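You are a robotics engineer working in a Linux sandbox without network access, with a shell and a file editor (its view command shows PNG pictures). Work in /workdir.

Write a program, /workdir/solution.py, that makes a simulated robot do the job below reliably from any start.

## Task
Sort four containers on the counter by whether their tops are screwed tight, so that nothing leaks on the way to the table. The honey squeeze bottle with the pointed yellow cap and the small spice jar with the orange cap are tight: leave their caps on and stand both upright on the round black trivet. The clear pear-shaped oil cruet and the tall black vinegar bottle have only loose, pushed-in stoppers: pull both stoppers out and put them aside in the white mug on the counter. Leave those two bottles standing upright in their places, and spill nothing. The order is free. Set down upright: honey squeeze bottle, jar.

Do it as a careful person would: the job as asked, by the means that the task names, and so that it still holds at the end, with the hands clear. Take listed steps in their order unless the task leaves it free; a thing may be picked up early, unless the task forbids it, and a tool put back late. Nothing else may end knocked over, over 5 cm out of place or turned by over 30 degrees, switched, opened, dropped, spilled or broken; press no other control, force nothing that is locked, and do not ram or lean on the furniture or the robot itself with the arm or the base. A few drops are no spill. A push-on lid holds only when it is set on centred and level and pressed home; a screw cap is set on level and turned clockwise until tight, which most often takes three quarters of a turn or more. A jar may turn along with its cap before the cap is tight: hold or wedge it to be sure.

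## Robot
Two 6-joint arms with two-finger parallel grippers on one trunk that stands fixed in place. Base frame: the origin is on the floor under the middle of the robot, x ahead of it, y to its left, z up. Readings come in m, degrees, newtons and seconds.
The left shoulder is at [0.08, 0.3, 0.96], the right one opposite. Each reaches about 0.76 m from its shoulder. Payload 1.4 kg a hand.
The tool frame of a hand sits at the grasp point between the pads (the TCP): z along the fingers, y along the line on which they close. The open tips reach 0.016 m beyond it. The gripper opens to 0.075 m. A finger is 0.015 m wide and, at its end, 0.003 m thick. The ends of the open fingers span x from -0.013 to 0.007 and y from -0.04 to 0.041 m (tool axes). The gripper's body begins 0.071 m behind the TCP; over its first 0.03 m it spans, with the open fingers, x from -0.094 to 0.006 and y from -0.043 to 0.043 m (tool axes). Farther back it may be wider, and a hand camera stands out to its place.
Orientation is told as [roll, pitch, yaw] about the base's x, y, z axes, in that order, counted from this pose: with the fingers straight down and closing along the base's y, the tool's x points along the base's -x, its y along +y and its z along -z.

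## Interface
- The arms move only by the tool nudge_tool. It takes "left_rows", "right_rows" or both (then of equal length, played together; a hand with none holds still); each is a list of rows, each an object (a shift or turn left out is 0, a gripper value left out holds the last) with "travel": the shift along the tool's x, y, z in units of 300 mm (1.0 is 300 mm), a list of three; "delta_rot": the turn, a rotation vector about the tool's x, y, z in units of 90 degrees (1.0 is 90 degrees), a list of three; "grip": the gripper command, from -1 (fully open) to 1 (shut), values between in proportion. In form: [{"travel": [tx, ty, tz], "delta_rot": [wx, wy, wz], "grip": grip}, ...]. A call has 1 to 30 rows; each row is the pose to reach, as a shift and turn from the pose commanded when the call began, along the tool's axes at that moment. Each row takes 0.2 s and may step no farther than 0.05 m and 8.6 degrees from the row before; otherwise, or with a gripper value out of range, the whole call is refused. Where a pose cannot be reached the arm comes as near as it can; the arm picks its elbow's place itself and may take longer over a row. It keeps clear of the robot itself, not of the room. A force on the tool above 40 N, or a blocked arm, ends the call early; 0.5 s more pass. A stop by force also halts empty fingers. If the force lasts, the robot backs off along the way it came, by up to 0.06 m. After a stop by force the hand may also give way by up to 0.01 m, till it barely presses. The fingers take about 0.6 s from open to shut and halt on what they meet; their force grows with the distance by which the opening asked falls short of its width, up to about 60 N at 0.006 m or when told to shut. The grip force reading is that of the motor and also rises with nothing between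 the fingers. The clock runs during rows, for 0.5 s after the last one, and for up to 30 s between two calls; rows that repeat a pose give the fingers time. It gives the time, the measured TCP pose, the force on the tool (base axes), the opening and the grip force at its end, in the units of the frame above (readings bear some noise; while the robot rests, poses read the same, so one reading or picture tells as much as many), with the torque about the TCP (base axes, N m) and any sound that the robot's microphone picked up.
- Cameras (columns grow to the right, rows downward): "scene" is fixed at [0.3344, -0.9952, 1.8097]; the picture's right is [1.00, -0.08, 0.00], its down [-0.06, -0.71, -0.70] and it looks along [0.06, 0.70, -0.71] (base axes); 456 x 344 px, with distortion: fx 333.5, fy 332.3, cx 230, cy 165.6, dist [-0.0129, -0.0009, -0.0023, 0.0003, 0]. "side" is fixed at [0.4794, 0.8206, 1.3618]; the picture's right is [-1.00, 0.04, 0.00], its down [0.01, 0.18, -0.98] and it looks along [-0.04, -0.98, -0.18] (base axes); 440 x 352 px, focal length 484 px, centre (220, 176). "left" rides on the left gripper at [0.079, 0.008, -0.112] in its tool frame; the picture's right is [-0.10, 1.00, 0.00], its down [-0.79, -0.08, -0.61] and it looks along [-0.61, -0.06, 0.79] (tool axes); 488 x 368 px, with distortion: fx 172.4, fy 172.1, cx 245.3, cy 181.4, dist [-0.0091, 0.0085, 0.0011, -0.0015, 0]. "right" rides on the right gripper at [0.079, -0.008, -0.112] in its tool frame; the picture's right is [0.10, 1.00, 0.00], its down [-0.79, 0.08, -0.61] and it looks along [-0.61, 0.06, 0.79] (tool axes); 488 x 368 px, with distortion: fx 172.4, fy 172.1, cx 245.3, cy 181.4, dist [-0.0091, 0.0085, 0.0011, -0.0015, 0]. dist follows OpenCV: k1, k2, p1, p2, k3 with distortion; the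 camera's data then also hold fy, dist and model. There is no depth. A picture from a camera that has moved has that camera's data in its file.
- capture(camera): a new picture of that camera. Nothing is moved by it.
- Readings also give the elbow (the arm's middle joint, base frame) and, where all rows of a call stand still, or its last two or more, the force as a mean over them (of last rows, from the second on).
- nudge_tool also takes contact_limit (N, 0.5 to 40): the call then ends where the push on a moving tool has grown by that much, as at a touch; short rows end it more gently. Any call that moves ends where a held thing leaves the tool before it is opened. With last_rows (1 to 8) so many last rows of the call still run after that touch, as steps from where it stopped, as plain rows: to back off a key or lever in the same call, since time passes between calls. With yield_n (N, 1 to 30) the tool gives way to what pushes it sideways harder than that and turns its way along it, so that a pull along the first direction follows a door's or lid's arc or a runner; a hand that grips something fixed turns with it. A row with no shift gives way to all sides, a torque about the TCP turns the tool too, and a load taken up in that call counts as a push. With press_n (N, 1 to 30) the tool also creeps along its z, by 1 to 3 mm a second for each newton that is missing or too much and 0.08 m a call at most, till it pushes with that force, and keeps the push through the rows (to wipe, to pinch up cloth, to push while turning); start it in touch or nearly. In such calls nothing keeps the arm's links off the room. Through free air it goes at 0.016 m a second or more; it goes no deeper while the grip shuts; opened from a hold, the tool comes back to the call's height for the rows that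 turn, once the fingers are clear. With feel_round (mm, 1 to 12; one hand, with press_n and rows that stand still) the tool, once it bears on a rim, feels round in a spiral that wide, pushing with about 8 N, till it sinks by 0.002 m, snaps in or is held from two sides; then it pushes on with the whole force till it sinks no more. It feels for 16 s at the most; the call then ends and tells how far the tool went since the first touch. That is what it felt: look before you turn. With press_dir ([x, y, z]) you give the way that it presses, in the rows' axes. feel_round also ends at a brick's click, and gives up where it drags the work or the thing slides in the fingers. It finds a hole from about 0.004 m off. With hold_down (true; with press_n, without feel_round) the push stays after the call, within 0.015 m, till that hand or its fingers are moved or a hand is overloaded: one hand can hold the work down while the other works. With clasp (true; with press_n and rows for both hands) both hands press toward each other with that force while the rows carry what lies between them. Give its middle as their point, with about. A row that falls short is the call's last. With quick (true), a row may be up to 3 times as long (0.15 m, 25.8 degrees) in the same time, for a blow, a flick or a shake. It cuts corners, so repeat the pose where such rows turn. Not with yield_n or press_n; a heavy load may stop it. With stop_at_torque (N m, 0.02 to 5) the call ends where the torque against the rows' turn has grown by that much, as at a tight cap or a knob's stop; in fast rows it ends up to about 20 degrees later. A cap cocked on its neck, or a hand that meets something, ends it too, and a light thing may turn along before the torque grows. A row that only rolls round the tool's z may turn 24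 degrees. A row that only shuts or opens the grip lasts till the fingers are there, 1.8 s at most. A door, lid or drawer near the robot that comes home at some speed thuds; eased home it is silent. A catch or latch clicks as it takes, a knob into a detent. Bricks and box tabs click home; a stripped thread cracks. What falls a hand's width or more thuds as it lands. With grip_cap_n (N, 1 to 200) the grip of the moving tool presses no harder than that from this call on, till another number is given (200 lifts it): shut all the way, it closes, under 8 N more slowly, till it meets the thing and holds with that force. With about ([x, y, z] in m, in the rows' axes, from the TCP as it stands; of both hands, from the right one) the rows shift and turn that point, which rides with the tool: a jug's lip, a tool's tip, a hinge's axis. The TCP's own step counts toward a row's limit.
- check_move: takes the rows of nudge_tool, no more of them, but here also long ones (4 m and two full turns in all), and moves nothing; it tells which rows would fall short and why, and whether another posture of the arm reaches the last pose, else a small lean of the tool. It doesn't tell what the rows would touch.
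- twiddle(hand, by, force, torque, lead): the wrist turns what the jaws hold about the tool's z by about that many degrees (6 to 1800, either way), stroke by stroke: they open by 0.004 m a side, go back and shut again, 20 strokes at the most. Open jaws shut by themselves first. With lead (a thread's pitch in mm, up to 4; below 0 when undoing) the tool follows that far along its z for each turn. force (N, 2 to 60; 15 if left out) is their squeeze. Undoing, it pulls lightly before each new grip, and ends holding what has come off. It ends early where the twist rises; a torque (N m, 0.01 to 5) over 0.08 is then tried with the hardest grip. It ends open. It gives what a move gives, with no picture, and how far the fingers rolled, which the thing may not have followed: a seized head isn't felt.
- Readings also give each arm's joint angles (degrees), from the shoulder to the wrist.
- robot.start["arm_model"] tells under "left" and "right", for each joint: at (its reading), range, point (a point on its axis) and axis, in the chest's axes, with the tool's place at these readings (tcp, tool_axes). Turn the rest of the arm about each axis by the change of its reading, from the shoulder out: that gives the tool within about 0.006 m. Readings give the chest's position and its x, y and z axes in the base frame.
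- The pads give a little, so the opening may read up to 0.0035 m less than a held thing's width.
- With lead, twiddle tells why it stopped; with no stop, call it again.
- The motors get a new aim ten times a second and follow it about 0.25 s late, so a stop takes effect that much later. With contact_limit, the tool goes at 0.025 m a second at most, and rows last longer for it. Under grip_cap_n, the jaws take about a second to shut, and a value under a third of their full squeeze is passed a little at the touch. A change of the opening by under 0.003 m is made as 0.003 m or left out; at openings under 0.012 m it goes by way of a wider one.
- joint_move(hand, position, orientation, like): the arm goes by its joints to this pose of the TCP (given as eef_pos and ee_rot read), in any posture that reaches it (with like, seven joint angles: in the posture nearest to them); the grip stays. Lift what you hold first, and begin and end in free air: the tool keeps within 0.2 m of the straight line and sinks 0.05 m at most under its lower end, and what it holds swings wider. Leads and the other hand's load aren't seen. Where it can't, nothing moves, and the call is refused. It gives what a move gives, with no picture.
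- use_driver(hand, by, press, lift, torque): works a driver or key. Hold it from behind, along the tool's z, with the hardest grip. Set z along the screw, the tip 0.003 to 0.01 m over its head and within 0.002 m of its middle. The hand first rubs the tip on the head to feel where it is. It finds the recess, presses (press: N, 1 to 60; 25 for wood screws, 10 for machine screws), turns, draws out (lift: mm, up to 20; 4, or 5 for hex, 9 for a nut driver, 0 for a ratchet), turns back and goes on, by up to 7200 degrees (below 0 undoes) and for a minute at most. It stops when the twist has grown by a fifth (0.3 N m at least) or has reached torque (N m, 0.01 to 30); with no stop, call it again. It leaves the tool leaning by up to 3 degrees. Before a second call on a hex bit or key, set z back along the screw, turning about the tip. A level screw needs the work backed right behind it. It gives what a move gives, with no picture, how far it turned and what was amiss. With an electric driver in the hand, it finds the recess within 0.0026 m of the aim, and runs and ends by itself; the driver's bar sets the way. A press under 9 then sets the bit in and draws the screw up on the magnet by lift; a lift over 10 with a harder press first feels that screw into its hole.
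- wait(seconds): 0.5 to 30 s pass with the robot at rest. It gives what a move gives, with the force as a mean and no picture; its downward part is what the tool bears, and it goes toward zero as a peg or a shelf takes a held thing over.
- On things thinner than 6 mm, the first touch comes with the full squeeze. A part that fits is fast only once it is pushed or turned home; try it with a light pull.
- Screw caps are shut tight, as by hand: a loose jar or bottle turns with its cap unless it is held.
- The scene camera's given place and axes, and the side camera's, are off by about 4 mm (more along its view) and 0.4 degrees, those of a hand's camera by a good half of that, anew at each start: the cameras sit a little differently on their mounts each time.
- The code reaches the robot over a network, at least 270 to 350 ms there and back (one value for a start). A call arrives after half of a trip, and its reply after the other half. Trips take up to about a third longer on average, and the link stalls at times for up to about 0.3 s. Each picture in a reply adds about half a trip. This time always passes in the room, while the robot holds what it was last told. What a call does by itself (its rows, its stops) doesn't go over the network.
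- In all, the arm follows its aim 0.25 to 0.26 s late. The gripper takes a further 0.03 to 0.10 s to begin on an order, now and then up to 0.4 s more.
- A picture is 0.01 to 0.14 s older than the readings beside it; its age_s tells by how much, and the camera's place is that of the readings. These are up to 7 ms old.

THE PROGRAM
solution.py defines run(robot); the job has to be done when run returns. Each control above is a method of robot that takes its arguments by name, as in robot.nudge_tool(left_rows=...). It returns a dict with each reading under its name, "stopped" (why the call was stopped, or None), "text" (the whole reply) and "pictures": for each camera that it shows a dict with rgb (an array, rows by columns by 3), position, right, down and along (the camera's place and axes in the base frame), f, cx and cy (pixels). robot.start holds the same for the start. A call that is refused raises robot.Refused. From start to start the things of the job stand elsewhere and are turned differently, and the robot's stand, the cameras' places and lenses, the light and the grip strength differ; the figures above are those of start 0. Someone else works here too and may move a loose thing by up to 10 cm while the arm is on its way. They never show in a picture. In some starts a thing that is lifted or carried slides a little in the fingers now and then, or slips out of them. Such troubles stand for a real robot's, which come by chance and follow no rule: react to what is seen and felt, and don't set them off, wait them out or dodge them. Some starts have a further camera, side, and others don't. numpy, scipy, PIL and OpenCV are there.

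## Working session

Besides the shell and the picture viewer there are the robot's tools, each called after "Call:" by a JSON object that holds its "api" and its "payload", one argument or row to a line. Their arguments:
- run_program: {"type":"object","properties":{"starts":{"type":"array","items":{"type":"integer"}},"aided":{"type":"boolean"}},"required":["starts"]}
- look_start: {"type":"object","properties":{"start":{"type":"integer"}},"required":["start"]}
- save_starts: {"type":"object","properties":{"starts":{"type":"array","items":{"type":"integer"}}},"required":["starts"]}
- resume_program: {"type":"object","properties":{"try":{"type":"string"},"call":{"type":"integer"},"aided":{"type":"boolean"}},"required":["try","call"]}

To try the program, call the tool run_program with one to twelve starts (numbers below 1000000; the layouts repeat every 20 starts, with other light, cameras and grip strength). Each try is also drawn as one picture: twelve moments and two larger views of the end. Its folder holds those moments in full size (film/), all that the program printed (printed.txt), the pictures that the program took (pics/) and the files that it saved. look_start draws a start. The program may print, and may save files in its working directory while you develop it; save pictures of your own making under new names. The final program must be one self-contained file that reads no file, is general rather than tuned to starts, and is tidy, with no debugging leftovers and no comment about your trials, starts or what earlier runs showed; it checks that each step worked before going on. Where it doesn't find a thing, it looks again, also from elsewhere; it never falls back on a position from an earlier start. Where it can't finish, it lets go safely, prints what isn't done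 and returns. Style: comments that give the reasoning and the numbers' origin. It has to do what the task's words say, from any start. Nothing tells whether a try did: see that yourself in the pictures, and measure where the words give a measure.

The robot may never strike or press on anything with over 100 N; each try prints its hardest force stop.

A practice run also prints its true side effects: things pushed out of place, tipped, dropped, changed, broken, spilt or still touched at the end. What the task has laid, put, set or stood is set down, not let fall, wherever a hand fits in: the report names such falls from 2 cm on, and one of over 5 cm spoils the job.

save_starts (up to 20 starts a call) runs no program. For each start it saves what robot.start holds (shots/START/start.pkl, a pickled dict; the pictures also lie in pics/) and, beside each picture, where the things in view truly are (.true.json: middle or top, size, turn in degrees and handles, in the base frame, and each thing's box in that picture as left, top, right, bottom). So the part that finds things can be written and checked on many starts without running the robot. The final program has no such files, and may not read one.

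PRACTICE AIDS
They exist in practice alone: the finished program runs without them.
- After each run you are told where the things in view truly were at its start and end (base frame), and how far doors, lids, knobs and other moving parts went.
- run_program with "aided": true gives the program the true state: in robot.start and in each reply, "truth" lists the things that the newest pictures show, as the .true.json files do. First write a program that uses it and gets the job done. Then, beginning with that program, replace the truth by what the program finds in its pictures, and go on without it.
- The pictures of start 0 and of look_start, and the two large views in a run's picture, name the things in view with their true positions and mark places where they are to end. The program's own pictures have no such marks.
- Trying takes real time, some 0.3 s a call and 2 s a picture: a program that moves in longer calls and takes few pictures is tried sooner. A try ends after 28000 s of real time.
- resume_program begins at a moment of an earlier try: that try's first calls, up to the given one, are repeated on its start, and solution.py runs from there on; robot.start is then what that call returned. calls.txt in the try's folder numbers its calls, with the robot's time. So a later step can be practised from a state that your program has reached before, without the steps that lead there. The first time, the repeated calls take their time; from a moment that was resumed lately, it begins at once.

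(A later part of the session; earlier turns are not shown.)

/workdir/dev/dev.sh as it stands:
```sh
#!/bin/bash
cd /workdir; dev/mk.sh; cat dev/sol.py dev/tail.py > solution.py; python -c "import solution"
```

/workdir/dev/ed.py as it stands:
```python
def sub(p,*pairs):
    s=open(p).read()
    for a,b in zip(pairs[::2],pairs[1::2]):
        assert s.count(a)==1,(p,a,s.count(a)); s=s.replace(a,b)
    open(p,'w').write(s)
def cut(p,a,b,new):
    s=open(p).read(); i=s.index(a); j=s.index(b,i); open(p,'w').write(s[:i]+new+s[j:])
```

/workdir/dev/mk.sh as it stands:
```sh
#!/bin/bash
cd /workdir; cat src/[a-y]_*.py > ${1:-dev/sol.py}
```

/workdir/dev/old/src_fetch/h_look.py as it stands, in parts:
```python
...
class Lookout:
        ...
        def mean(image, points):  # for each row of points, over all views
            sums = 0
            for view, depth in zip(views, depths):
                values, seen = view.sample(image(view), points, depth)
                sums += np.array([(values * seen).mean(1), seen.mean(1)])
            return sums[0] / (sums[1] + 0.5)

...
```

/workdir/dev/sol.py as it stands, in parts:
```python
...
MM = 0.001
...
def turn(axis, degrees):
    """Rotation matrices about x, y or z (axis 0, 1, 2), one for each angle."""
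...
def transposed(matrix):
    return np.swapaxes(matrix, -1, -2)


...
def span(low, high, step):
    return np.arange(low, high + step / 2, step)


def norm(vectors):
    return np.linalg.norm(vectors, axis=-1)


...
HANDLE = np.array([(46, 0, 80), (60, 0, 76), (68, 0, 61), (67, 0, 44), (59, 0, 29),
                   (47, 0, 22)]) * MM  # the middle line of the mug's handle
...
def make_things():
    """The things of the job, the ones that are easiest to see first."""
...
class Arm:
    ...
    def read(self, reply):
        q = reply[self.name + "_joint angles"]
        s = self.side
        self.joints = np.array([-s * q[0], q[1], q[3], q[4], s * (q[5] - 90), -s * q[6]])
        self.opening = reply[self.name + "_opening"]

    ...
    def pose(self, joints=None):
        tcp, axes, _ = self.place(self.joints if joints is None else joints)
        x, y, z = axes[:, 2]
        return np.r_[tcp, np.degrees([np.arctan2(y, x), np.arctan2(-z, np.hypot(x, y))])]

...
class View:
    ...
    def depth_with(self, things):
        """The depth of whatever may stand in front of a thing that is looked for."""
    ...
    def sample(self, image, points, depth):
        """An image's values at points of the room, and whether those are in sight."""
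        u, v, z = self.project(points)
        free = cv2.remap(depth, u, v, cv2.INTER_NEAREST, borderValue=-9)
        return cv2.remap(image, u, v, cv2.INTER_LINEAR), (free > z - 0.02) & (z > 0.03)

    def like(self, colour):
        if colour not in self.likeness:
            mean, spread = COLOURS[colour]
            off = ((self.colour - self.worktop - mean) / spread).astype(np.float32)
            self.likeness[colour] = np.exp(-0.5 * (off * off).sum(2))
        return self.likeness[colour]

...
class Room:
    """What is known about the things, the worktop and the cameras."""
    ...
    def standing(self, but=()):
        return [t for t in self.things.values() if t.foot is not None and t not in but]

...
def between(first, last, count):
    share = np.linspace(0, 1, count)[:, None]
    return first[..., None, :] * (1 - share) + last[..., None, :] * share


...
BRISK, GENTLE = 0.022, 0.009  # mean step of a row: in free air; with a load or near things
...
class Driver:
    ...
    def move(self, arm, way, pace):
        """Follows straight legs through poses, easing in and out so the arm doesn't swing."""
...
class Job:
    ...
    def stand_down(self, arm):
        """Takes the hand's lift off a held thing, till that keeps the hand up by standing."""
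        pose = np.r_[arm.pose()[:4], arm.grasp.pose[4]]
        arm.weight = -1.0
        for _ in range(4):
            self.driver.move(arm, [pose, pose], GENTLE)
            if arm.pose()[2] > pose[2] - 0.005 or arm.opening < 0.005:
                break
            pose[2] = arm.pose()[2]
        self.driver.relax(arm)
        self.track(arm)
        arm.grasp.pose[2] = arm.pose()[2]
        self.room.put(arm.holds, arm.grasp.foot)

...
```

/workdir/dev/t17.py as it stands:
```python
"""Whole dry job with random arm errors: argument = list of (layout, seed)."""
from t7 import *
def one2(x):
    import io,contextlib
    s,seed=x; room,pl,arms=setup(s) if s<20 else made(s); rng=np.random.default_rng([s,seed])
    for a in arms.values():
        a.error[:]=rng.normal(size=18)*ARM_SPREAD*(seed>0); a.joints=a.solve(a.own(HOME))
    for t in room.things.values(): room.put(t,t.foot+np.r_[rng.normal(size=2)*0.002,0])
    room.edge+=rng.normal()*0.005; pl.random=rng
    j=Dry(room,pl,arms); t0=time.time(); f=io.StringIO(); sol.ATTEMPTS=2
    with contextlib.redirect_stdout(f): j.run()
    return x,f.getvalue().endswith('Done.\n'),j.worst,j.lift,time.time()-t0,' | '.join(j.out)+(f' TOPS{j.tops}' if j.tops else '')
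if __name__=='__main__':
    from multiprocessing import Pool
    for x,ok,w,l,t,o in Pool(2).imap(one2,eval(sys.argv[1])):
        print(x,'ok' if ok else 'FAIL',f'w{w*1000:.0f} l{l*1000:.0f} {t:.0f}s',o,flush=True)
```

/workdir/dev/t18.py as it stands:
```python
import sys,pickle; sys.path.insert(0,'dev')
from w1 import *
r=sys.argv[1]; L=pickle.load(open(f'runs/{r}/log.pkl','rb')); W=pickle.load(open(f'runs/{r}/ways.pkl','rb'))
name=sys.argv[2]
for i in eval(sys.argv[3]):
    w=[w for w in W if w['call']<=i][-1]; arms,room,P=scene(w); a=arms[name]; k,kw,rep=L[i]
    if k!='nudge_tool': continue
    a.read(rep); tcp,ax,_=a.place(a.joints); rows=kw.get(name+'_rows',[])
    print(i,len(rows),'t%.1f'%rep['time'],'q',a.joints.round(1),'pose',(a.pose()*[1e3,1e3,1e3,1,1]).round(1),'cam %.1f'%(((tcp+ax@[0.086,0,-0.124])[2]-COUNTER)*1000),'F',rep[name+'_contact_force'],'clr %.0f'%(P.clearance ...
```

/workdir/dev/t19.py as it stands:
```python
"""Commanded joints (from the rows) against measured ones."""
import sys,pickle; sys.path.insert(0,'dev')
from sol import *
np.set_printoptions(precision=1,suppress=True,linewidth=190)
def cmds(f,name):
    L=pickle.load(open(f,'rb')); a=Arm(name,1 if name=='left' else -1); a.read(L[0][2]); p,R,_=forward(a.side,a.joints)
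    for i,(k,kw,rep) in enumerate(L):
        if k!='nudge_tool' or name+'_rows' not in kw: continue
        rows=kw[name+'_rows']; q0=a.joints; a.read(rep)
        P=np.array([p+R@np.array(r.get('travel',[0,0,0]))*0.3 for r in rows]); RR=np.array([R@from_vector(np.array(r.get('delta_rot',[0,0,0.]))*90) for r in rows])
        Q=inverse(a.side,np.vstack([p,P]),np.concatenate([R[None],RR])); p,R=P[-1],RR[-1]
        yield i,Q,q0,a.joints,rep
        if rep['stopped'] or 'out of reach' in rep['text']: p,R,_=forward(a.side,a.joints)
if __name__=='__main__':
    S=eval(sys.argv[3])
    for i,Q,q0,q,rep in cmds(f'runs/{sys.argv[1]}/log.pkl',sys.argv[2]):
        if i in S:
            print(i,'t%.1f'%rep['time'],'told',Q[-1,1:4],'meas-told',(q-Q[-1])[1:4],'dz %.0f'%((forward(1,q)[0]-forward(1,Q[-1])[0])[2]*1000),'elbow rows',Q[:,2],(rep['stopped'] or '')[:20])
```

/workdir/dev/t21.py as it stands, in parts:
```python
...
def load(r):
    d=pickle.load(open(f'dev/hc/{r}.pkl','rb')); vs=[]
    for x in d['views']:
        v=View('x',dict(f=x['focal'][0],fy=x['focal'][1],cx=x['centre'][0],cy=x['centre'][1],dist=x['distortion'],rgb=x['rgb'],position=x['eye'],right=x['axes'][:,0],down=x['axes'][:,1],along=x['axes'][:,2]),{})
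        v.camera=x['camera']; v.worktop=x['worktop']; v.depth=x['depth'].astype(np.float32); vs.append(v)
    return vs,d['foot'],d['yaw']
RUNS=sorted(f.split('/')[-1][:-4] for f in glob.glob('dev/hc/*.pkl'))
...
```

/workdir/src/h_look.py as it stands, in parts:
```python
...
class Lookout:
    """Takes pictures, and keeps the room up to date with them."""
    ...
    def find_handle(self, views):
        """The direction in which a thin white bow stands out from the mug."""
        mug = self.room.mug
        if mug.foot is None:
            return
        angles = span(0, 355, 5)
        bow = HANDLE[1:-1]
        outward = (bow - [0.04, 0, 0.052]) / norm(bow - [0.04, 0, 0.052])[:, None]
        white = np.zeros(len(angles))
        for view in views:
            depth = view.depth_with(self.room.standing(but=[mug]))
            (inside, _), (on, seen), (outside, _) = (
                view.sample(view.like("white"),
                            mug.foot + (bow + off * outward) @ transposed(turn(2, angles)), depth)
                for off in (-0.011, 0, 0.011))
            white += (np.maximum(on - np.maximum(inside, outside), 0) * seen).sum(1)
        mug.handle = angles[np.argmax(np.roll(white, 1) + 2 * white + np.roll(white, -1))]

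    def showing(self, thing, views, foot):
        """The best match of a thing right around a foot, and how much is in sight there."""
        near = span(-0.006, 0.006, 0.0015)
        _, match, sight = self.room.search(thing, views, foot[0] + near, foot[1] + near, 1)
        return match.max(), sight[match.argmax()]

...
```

View /workdir/pics/handle.png

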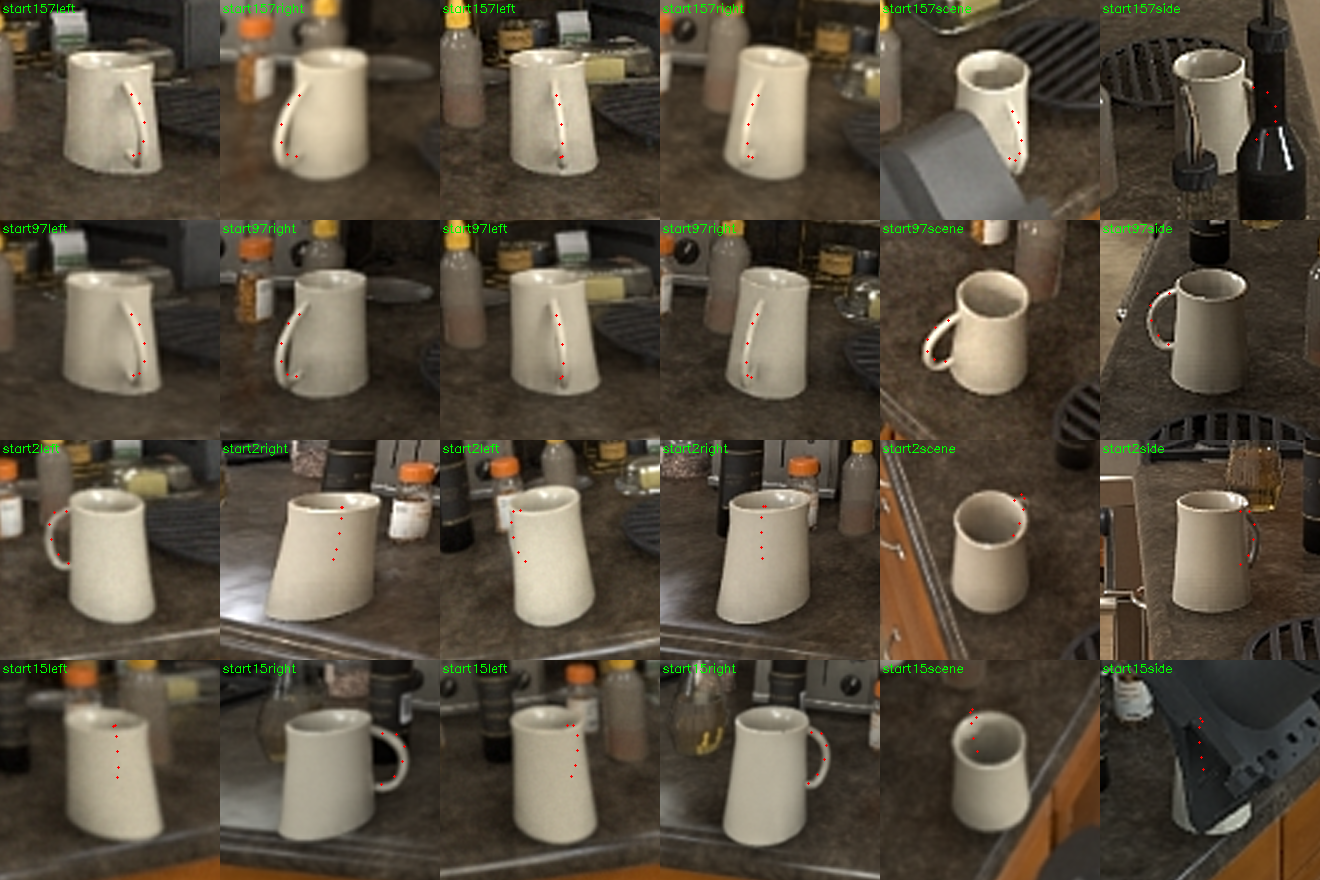

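```bash
cd /workdir; cat > dev/t22.py <<'E'
import sys; sys.path.insert(0,'dev')
from t21 import *
mug=make_things()['mug']; angles=span(0,355,5); D={}
bow=np.vstack([between(a,b,3)[:2] for a,b in zip(HANDLE[:-1],HANDLE[1:])])[1:]
tang=np.gradient(bow,axis=0)
for r in RUNS:
    vs,foot,yaw=load(r); mug.foot=foot; F=[]
    for v in vs:
        v.arm_depth=v.depth; depth=v.depth_with([mug]); T=transposed(turn(2,angles))
        pts=foot+bow@T; across=np.cross(tang@T,pts-v.eye); across/=norm(across)[...,None]
        f={}
        f['w'],f['seen']=v.sample(v.like('white'),pts,depth)
        f['wd']=v.sample(cv2.dilate(v.like('white'),np.ones((3,3))),pts,depth)[0]
        g=np.ascontiguousarray(v.colour[...,0])
        for o in (0,-7,7,-9,9,-11,11):
            f['g',o]=v.sample(g,pts+o*MM*across,depth)[0]-v.worktop[0]; f['w',o]=v.sample(v.like('white'),pts+o*MM*across,depth)[0]
        F.append(f)
    D[r]=(yaw,[v.camera for v in vs],{k:np.array([f[k] for f in F]) for k in F[0]})
pickle.dump(D,open('dev/hfeat.pkl','wb'))
E
python dev/t22.py; cat > dev/t23.py <<'E'
import pickle,numpy as np
D=pickle.load(open('dev/hfeat.pkl','rb')); ang=np.arange(0,360,5)
def test(name,fn,noside=False):
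    E=[];M=[]
    for r,(yaw,cams,f) in D.items():
        s=fn(f)*f['seen']
        if noside: s=s[[c!='side' for c in cams]]
        s=s.mean(2).sum(0); s=(np.roll(s,1)+2*s+np.roll(s,-1))/4; d=(ang-yaw+180)%360-180
        E.append(d[s.argmax()]); M.append((s[abs(d)<20].max()-s[abs(d)>35].max())/s.std())
    E=np.array(E);M=np.array(M); o=np.argsort(M)[:4]
    print(f'{name:28s} maxerr {abs(E).max():4.0f} n>15 {(abs(E)>15).sum()} rms {np.sqrt((np.minimum(E**2,400)).mean()):.1f} margins',[(list(D)[i][9:],round(float(M[i]),2)) for i in o],'med %.2f'%np.median(M))
wr=lambda f,o: np.maximum(f['w',0]-np.maximum(f['w',o],f['w',-o]),0)
gr=lambda f,o,c: np.clip((f['g',0]-np.maximum(f['g',o],f['g',-o]))/c,0,1)
gm=lambda f,o,c: np.clip((f['g',0]-(f['g',o]+f['g',-o])/2)/c,0,1)
for ns in (False,True):
    print('noside',ns)
    test('white ridge 11',lambda f:wr(f,11),ns)
    for b in (0.3,0.6): test(f'white ridge - absent {b}',lambda f:wr(f,11)-b*(1-f['wd']),ns)
    for o in (7,9):
      for c in (0.08,0.15):
        for b in (0,0.3,0.6):
            test(f'grey {o} {c} {b}',lambda f:gr(f,o,c)*f['wd']-b*(1-f['wd']),ns)
E
python dev/t23.py
```

```text
noside False
white ridge 11               maxerr   61 n>15 1 rms 6.4 margins [('157', -0.54), ('157', 0.23), ('0', 1.07), ('2', 1.75)] med 3.52
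white ridge - absent 0.3     maxerr   11 n>15 0 rms 5.2 margins [('0', 0.51), ('157', 0.54), ('157', 0.58), ('20', 1.11)] med 2.68
white ridge - absent 0.6     maxerr   10 n>15 0 rms 4.5 margins [('157', 0.36), ('157', 0.39), ('0', 0.44), ('40', 0.77)] med 2.00
grey 7 0.08 0                maxerr   14 n>15 0 rms 4.6 margins [('2', 1.3), ('2', 1.42), ('2', 1.84), ('22', 2.26)] med 4.27
grey 7 0.08 0.3              maxerr    9 n>15 0 rms 3.8 margins [('0', 1.75), ('2', 1.86), ('11', 1.88), ('2', 1.93)] med 3.46
grey 7 0.08 0.6              maxerr    9 n>15 0 rms 3.8 margins [('11', 0.89), ('0', 1.27), ('71', 1.37), ('40', 1.43)] med 2.63
grey 7 0.15 0                maxerr   14 n>15 0 rms 4.8 margins [('2', 1.13), ('2', 1.45), ('2', 1.6), ('22', 2.35)] med 4.34
grey 7 0.15 0.3              maxerr    9 n>15 0 rms 4.2 margins [('2', 1.79), ('11', 1.85), ('2', 1.9), ('2', 1.93)] med 3.38
grey 7 0.15 0.6              maxerr    9 n>15 0 rms 4.0 margins [('11', 0.86), ('71', 1.33), ('40', 1.35), ('0', 1.38)] med 2.56
grey 9 0.08 0                maxerr    9 n>15 0 rms 4.2 margins [('2', 1.11), ('2', 1.13), ('2', 1.54), ('22', 2.39)] med 3.95
grey 9 0.08 0.3              maxerr    9 n>15 0 rms 4.2 margins [('2', 1.63), ('2', 1.71), ('2', 1.73), ('0', 1.82)] med 3.50
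grey 9 0.08 0.6              maxerr    9 n>15 0 rms 3.8 margins [('11', 1.23), ('0', 1.34), ('40', 1.6), ('2', 1.62)] med 2.90
grey 9 0.15 0                maxerr    9 n>15 0 rms 4.2 margins [('2', 1.72), ('2', 1.74), ('2', 2.0), ('22', 2.44)] med 4.17
grey 9 0.15 0.3              maxerr    9 n>15 0 rms 4.1 margins [('2', 1.9), ('2', 1.95), ('2', 2.03), ('42', 2.04)] med 3.51
grey 9 0.15 0.6              maxerr    7 n>15 0 rms 3.5 margins [('11', 1.16), ('0', 1.54), ('40', 1.54), ('157', 1.63)] med 2.79
noside True
white ridge 11               maxerr   11 n>15 0 rms 6.1 margins [('57', 0.44), ('157', 1.15), ('157', 1.73), ('22', 2.42)] med 3.61
white ridge - absent 0.3     maxerr  176 n>15 2 rms 6.2 margins [('157', -0.27), ('157', -0.24), ('28', 0.07), ('57', 0.1)] med 2.42
white ridge - absent 0.6     maxerr  179 n>15 4 rms 6.7 margins [('157', -0.44), ('157', -0.42), ('57', -0.02), ('28', -0.02)] med 1.73
grey 7 0.08 0                maxerr   14 n>15 0 rms 4.8 margins [('22', 2.25), ('2', 2.42), ('2', 2.45), ('2', 2.46)] med 4.30
grey 7 0.08 0.3              maxerr    9 n>15 0 rms 4.0 margins [('2', 1.83), ('2', 1.85), ('2', 1.87), ('11', 1.92)] med 3.28
grey 7 0.08 0.6              maxerr    9 n>15 0 rms 4.0 margins [('11', 0.92), ('157', 0.99), ('157', 1.02), ('51', 1.23)] med 2.42
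grey 7 0.15 0                maxerr   14 n>15 0 rms 5.0 margins [('2', 2.25), ('2', 2.28), ('2', 2.42), ('22', 2.58)] med 4.45
grey 7 0.15 0.3              maxerr    9 n>15 0 rms 4.1 margins [('2', 1.75), ('2', 1.75), ('2', 1.76), ('157', 1.81)] med 3.21
grey 7 0.15 0.6              maxerr    9 n>15 0 rms 4.0 margins [('157', 0.72), ('157', 0.77), ('11', 0.89), ('51', 1.18)] med 2.36
grey 9 0.08 0                maxerr    9 n>15 0 rms 4.4 margins [('22', 2.38), ('2', 2.4), ('2', 2.48), ('42', 2.5)] med 4.04
grey 9 0.08 0.3              maxerr    9 n>15 0 rms 4.3 margins [('2', 1.94), ('2', 1.99), ('42', 2.07), ('22', 2.08)] med 3.36
grey 9 0.08 0.6              maxerr    9 n>15 0 rms 3.9 margins [('157', 1.13), ('157', 1.17), ('11', 1.26), ('51', 1.59)] med 2.61
grey 9 0.15 0                maxerr    9 n>15 0 rms 4.3 margins [('2', 2.38), ('42', 2.44), ('2', 2.48), ('2', 2.48)] med 4.26
grey 9 0.15 0.3              maxerr    9 n>15 0 rms 4.2 margins [('2', 1.9), ('157', 1.95), ('2', 1.98), ('157', 2.0)] med 3.27
grey 9 0.15 0.6              maxerr    7 n>15 0 rms 3.6 margins [('157', 0.82), ('157', 0.85), ('11', 1.19), ('51', 1.52)] med 2.52
```

```bash
cd /workdir; python - <<'E'
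import sys; sys.path.insert(0,'dev')
from ed import sub
s=open('src/h_look.py').read()
a=s.index('        bow = HANDLE[1:-1]\n'); b=s.index('    def showing(')
s=s[:a]+'''        facing = transposed(turn(2, angles))
        bow = between(HANDLE[:-1], HANDLE[1:], 3)[:, :2].reshape(-1, 3)[1:]
        points, along = mug.foot + bow @ facing, np.gradient(bow, axis=0) @ facing
        score = np.zeros(len(angles))
        for view in views:
            depth = view.depth_with(self.room.standing())
            across = np.cross(along, points - view.eye)
            across *= 0.009 / norm(across)[..., None]  # a little more than the bow's half width
            left, on, right = (view.sample(view.colour, points + off, depth)[0][..., 0]
                               for off in (-across, 0, across))
            # Even in front of the mug's white wall, the bow is about 15 % brighter than that.
            ridge = np.clip((on - np.maximum(left, right)) / 0.15, 0, 1)
            white, seen = view.sample(cv2.dilate(view.like("white"), None), points, depth)
            score += ((white * ridge - 0.3 * (1 - white)) * seen).sum(1)
        mug.handle = angles[np.argmax(np.roll(score, 1) + 2 * score + np.roll(score, -1))]

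'''+s[b:]
open('src/h_look.py','w').write(s)
E
dev/mk.sh; cat > dev/t24.py <<'E'
import sys; sys.path.insert(0,'dev')
from t21 import *
out=[]
for r in RUNS:
    vs,foot,yaw=load(r); room=Room({}); room.mug.foot=foot
    for v in vs: v.arm_depth=v.depth
    L=Lookout.__new__(Lookout); L.room=room; L.find_handle(vs); out.append(int((room.mug.handle-yaw+180)%360-180))
print(out)
E
python dev/t24.py; python dev/t18.py 034_start97 left "[196,197,198,199,212,213,214,218,219,220,221,222,223,224,225]"; python dev/t19.py 034_start97 left "[197,198,213,214,219,220,221,222,223,224]"; python - <<'E'
import pickle,glob
for f in sorted(glob.glob('/workdir/runs/0[23]*/log.pkl')):
    if 'left the tool' not in open(f.replace('log.pkl','trace.txt')).read(): continue
    L=pickle.load(open(f,'rb'))
    for i,(k,kw,r) in enumerate(L):
        if 'left the tool' in (r.get('stopped') or ''):
            n='left' if 'left hand' in r['stopped'] else 'right'; print(f.split('/')[-2],i,n,L[i-1][2].get(n+'_opening'),r[n+'_opening'],L[i+1][2].get(n+'_opening'))
E
```

```text
[4, -9, 1, -1, -9, 0, -9, -6, 0, -7, 4, 4, -4, -1, 6, 6, 1, 4, 4, 1, 0, 6, 4, -4, 0, -1, -7, 4, 6, 4, -9, 4, -2, -1, -5, -7, 4, 0, -1, 4, 1, -1, 1, 4, 5, -2, 4, 1, 4, 4, 0, -2, 4, -1, -1, -1, 4, -1, -1, -1, -1]
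196 3 t459.8 q [-29.2  39.6  74.8 -21.9  22.8  -4.5] pose [ 678.7   32.3 1043.5   -6.4    5.6] cam 40.1 F [-5.0, 2.1, -1.0] clr 46 
197 19 t464.5 q [-26.1  67.4  25.3  -0.5  19.6  -4.4] pose [ 757.7   23.6 1036.4   -6.5    5.5] cam 32.7 F [-12.9, 6.2, -1.6] clr 29 
198 5 t466.9 q [-26.1  70.4  23.8   0.9  19.6  -3.6] pose [ 759.9   23.4 1005.6   -6.4    8.2] cam 8.2 F [10.4, -4.9, 1.9] clr -18 stopped in row 5 (left hand): 
199 6 t469.9 q [-27.1  54.8  47.2  -6.2  20.6  -5. ] pose [ 728.8   26.7 1032.9   -6.3    8.8] cam 37.0 F [9.9, -5.4, 1.3] clr 40 
212 4 t525.3 q [-29.   38.2  74.9 -21.7  22.3  -4.3] pose [ 676.5   33.9 1057.5   -6.7    4.7] cam 51.9 F [-5.9, 3.5, -0.4] clr 44 
213 18 t529.8 q [-26.1  65.2  28.4  -2.3  19.5  -4.1] pose [ 755.    24.  1045.2   -6.6    4.7] cam 39.7 F [-11.1, 5.5, -2.3] clr 31 
214 5 t531.6 q [-26.1  67.3  26.7  -1.2  19.5  -3.9] pose [ 757.1   23.3 1028.7   -6.6    6.1] cam 26.4 F [4.7, -2.7, 0.8] clr 19 
218 3 t537.5 q [-26.   67.1  26.9  -0.8  19.4  -3.6] pose [ 755.7   24.1 1027.    -6.5    6.5] cam 25.7 F [-8.1, 4.4, 0.0] clr 17 
219 5 t539.4 q [-26.2  64.1  29.3   0.1  19.5  -3.9] pose [ 749.1   24.5 1041.1   -6.6    6.8] cam 40.4 F [6.5, -2.1, -1.6] clr 34 
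220 30 t542.4 q [-26.3  61.2  32.9  -4.5  19.1  -3.7] pose [ 747.6   22.5 1065.4   -7.3    3.2] cam 56.4 F [7.7, -3.4, 0.8] clr 38 stopped in row 5 (left hand): 
221 3 t543.9 q [-26.3  64.3  21.6   4.7  18.9  -3.7] pose [ 744.4   23.3 1083.6   -7.4    4.1] cam 76.7 F [-10.0, 5.0, 0.8] clr 46 
222 4 t545.5 q [-26.2  66.3  22.6   6.4  19.   -3.7] pose [ 746.5   24.4 1044.    -7.     8.5] cam 47.4 F [-0.7, 0.2, -1.2] clr 36 stopped in row 4 (left hand): 
223 3 t547.0 q [-26.2  64.1  33.5   0.2  19.3  -3.7] pose [ 746.    25.9 1006.2   -6.6   10.9] cam 15.2 F [16.1, -7.1, 0.8] clr -4 
224 4 t548.9 q [-26.1  62.5  32.7  -2.1  19.2  -3.7] pose [ 748.2   25.6 1041.5   -6.8    6.5] cam 40.0 F [5.9, -3.5, 3.4] clr 32 
225 3 t550.7 q [-26.2  62.8  33.2  -0.7  19.3  -3.7] pose [ 746.2   25.6 1028.2   -6.7    8.5] cam 31.5 F [-2.7, 0.4, 1.7] clr 29 
197 t464.5 told [68.5 24.5  0. ] meas-told [-1.1  0.8 -0.5] dz 10 elbow rows [74.2 73.8 72.7 70.9 68.4 65.3 61.8 57.9 53.7 49.4 45.1 40.9 37.  33.4 30.3 27.9 26.  24.9 24.5 24.5] 
198 t466.9 told [69.1 24.7 -0.1] meas-told [ 1.3 -0.9  1. ] dz -13 elbow rows [24.5 24.5 24.6 24.6 24.7 24.7] stopped in row 5 (le
213 t529.8 told [67.6 26.2 -0.8] meas-told [-2.4  2.2 -1.5] dz 19 elbow rows [73.8 73.4 72.2 70.3 67.6 64.4 60.6 56.5 52.2 47.8 43.5 39.4 35.7 32.4 29.8 27.8 26.6 26.2 26.2] 
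214 t531.6 told [68.9 26.  -0.4] meas-told [-1.6  0.7 -0.8] dz 18 elbow rows [26.2 26.2 26.1 26.  26.  26. ] 
219 t539.4 told [63.9 27.7 -0.6] meas-told [0.2 1.6 0.7] dz -19 elbow rows [26.  27.4 27.6 27.7 27.7 27.7] 
220 t542.4 told [ 21.8 100.9 -33.2] meas-told [ 39.4 -68.   28.7] dz 6 elbow rows [ 27.7  27.   28.7  29.8  31.5  33.5  36.   38.9  42.   45.6  49.3  53.3  57.5  61.8  66.2  70.6  74.9  78.9  82.6  85.8  88.8  91.4  93.6  95.6  97.2  98.6  99.6 100.3 100.8 100.9 100.9] stopped in row 5 (le
221 t543.9 told [66.1 22.1  6.9] meas-told [-1.8 -0.5 -2.2] dz 36 elbow rows [32.9 22.1 22.1 22.1] 
222 t545.5 told [64.3 21.6  4.7] meas-told [2.  1.  1.7] dz -40 elbow rows [22.1 22.  21.8 21.7 21.6] stopped in row 4 (le
223 t547.0 told [61.4 35.6 -2.7] meas-told [ 2.7 -2.1  2.9] dz -27 elbow rows [22.6 35.6 35.6 35.6] 
224 t548.9 told [64.1 33.5  0.2] meas-told [-1.6 -0.8 -2.3] dz 36 elbow rows [35.6 35.1 34.6 34.  33.5] 
020_start3 160 left 0.0419 0.02 0.0198
020_start3 230 left 0.0439 0.0214 0.0212
030_start57 170 right 0.0258 0.0141 None
030_start97 90 left 0.0424 0.0216 0.0216
032_start157 171 right 0.026 0.0088 0.0
032_start97 93 left 0.0436 0.0212 0.0212
034_start57 92 left 0.0433 0.0209 0.0205
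034_start97 220 left 0.0382 0.0 0.0
```

```bash
cd /workdir; python - <<'E'
import sys; sys.path.insert(0,'dev')
from ed import sub
sub('src/i_job.py','''        for _ in range(4):
            self.driver.move(arm, [pose, pose], GENTLE)
            if arm.pose()[2] > pose[2] - 0.005 or arm.opening < 0.005:
                break
''','''        for _ in range(4):
            if arm.opening < 0.005:  # nothing is left in the fingers
                break
            self.driver.move(arm, [pose, pose], GENTLE)
            if arm.pose()[2] > pose[2] - 0.005:
                break
''')
E
dev/dev.sh; awk 'length>100' dev/sol.py; python -m pyflakes dev/sol.py 2>&1 | head; timeout 500 python dev/t17.py "[(17,1),(0,1),(9,2)]" 2>&1 | tail -12
```

```text
python3.13: No module named pyflakes
(17, 1) ok w-1 l72 141s vin waits | coil l h115/6 y-2 p0 m24>m24 5/0 | ~hon r h126/6 y-12 p0 m3>m7 2/0 | hon r h126/6 y-1 p10 m13>m7 4/24 | ~spi l h99/-1 y-7 p6 m-1>m11 2/0 | spi r h58/6 y21 p30 m19>m19 4/0
(0, 1) ok w14 l48 8s hon r h70/6 y35 p22 m17>m21 2/0 | spi r h58/6 y13 p30 m14>m20 8/0
(9, 2) ok w13 l48 148s cvin l h140/6 y-8 p0 m21>m24 2/0 | coil l h115/6 y4 p0 m24>m24 3/0 | hon r h126/6 y41 p0 m16>m16 2/0 | ~vin l h140/6 y-8 p12 m21>m20 2/0 | spi l h90/6 y-33 p15 m13>m14 4/0 | ~vin l h140/6 y-5 p12 m20>m21 2/0
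```

```bash
cd /workdir; cat > dev/t25.py <<'E'
"""Unplanned nudges in logged, aided runs."""
import pickle,glob,sys,numpy as np
MOV=('honey','turmeric','olive oil','balsamic')
for f in sorted(glob.glob('/workdir/runs/*/log.pkl')):
    r=f.split('/')[-2]
    if int(r[:3])<int(sys.argv[1]): continue
    L=pickle.load(open(f,'rb')); first={}; last={}; when={}
    for i,(k,kw,rep) in enumerate(L):
        for t in rep.get('truth') or []:
            if 'centre' in t and 'yaw' in t:
                n=t['name']; first.setdefault(n,t)
                if n in last and (np.linalg.norm(np.subtract(t['centre'],last[n]['centre']))>0.003): when.setdefault(n,i)
                last[n]=t
    out=[]
    for n in first:
        d=np.linalg.norm(np.subtract(first[n]['centre'],last[n]['centre']))*1000; a=(last[n]['yaw']-first[n]['yaw']+180)%360-180
        if n in('olive oil cruet','balsamic vinegar bottle'):
            if d>12 or abs(a)>10: out.append(f'{n[:9]} {d:.0f}mm {a:.0f}deg')
        elif not n.startswith(MOV) and (d>3 or abs(a)>3): out.append(f'{n} {d:.0f}mm {a:.0f}deg @{when.get(n)}')
    if out: print(r,'; '.join(out))
E
timeout 550 python dev/t25.py 16
```

```text
017_start23 trivet 60mm 18deg @169
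027_start10 balsamic  62mm 0deg
027_start16 balsamic  68mm -5deg
027_start4 balsamic  64mm 6deg
027_start7 balsamic  45mm 4deg
032_start97 olive oil 12mm -1deg
034_start157 white mug 23mm 29deg @171
```

```bash
cd /workdir; dev/mk.sh solution.py; cp solution.py dev/sol035.py; awk 'length>100' solution.py; grep -n -i -E "truth|open\(|pickle|trial|start [0-9]|dev only" solution.py; wc -l solution.py; python -c "import ast;ast.parse(open('solution.py').read())"
```

```text
793:        trials = grid(*(span(-n, n, step) for n, step in zip(limits, (1, 1, limits[2] / 2))))
794:        score, _ = view.match(parts, foot + trials @ steps, depth)
795:        best = trials[np.argmax(score - 0.02 * ((trials / limits) ** 2).sum(1))]
802:        # the trials would give tells nothing, and is taken off.
2029 solution.py
```

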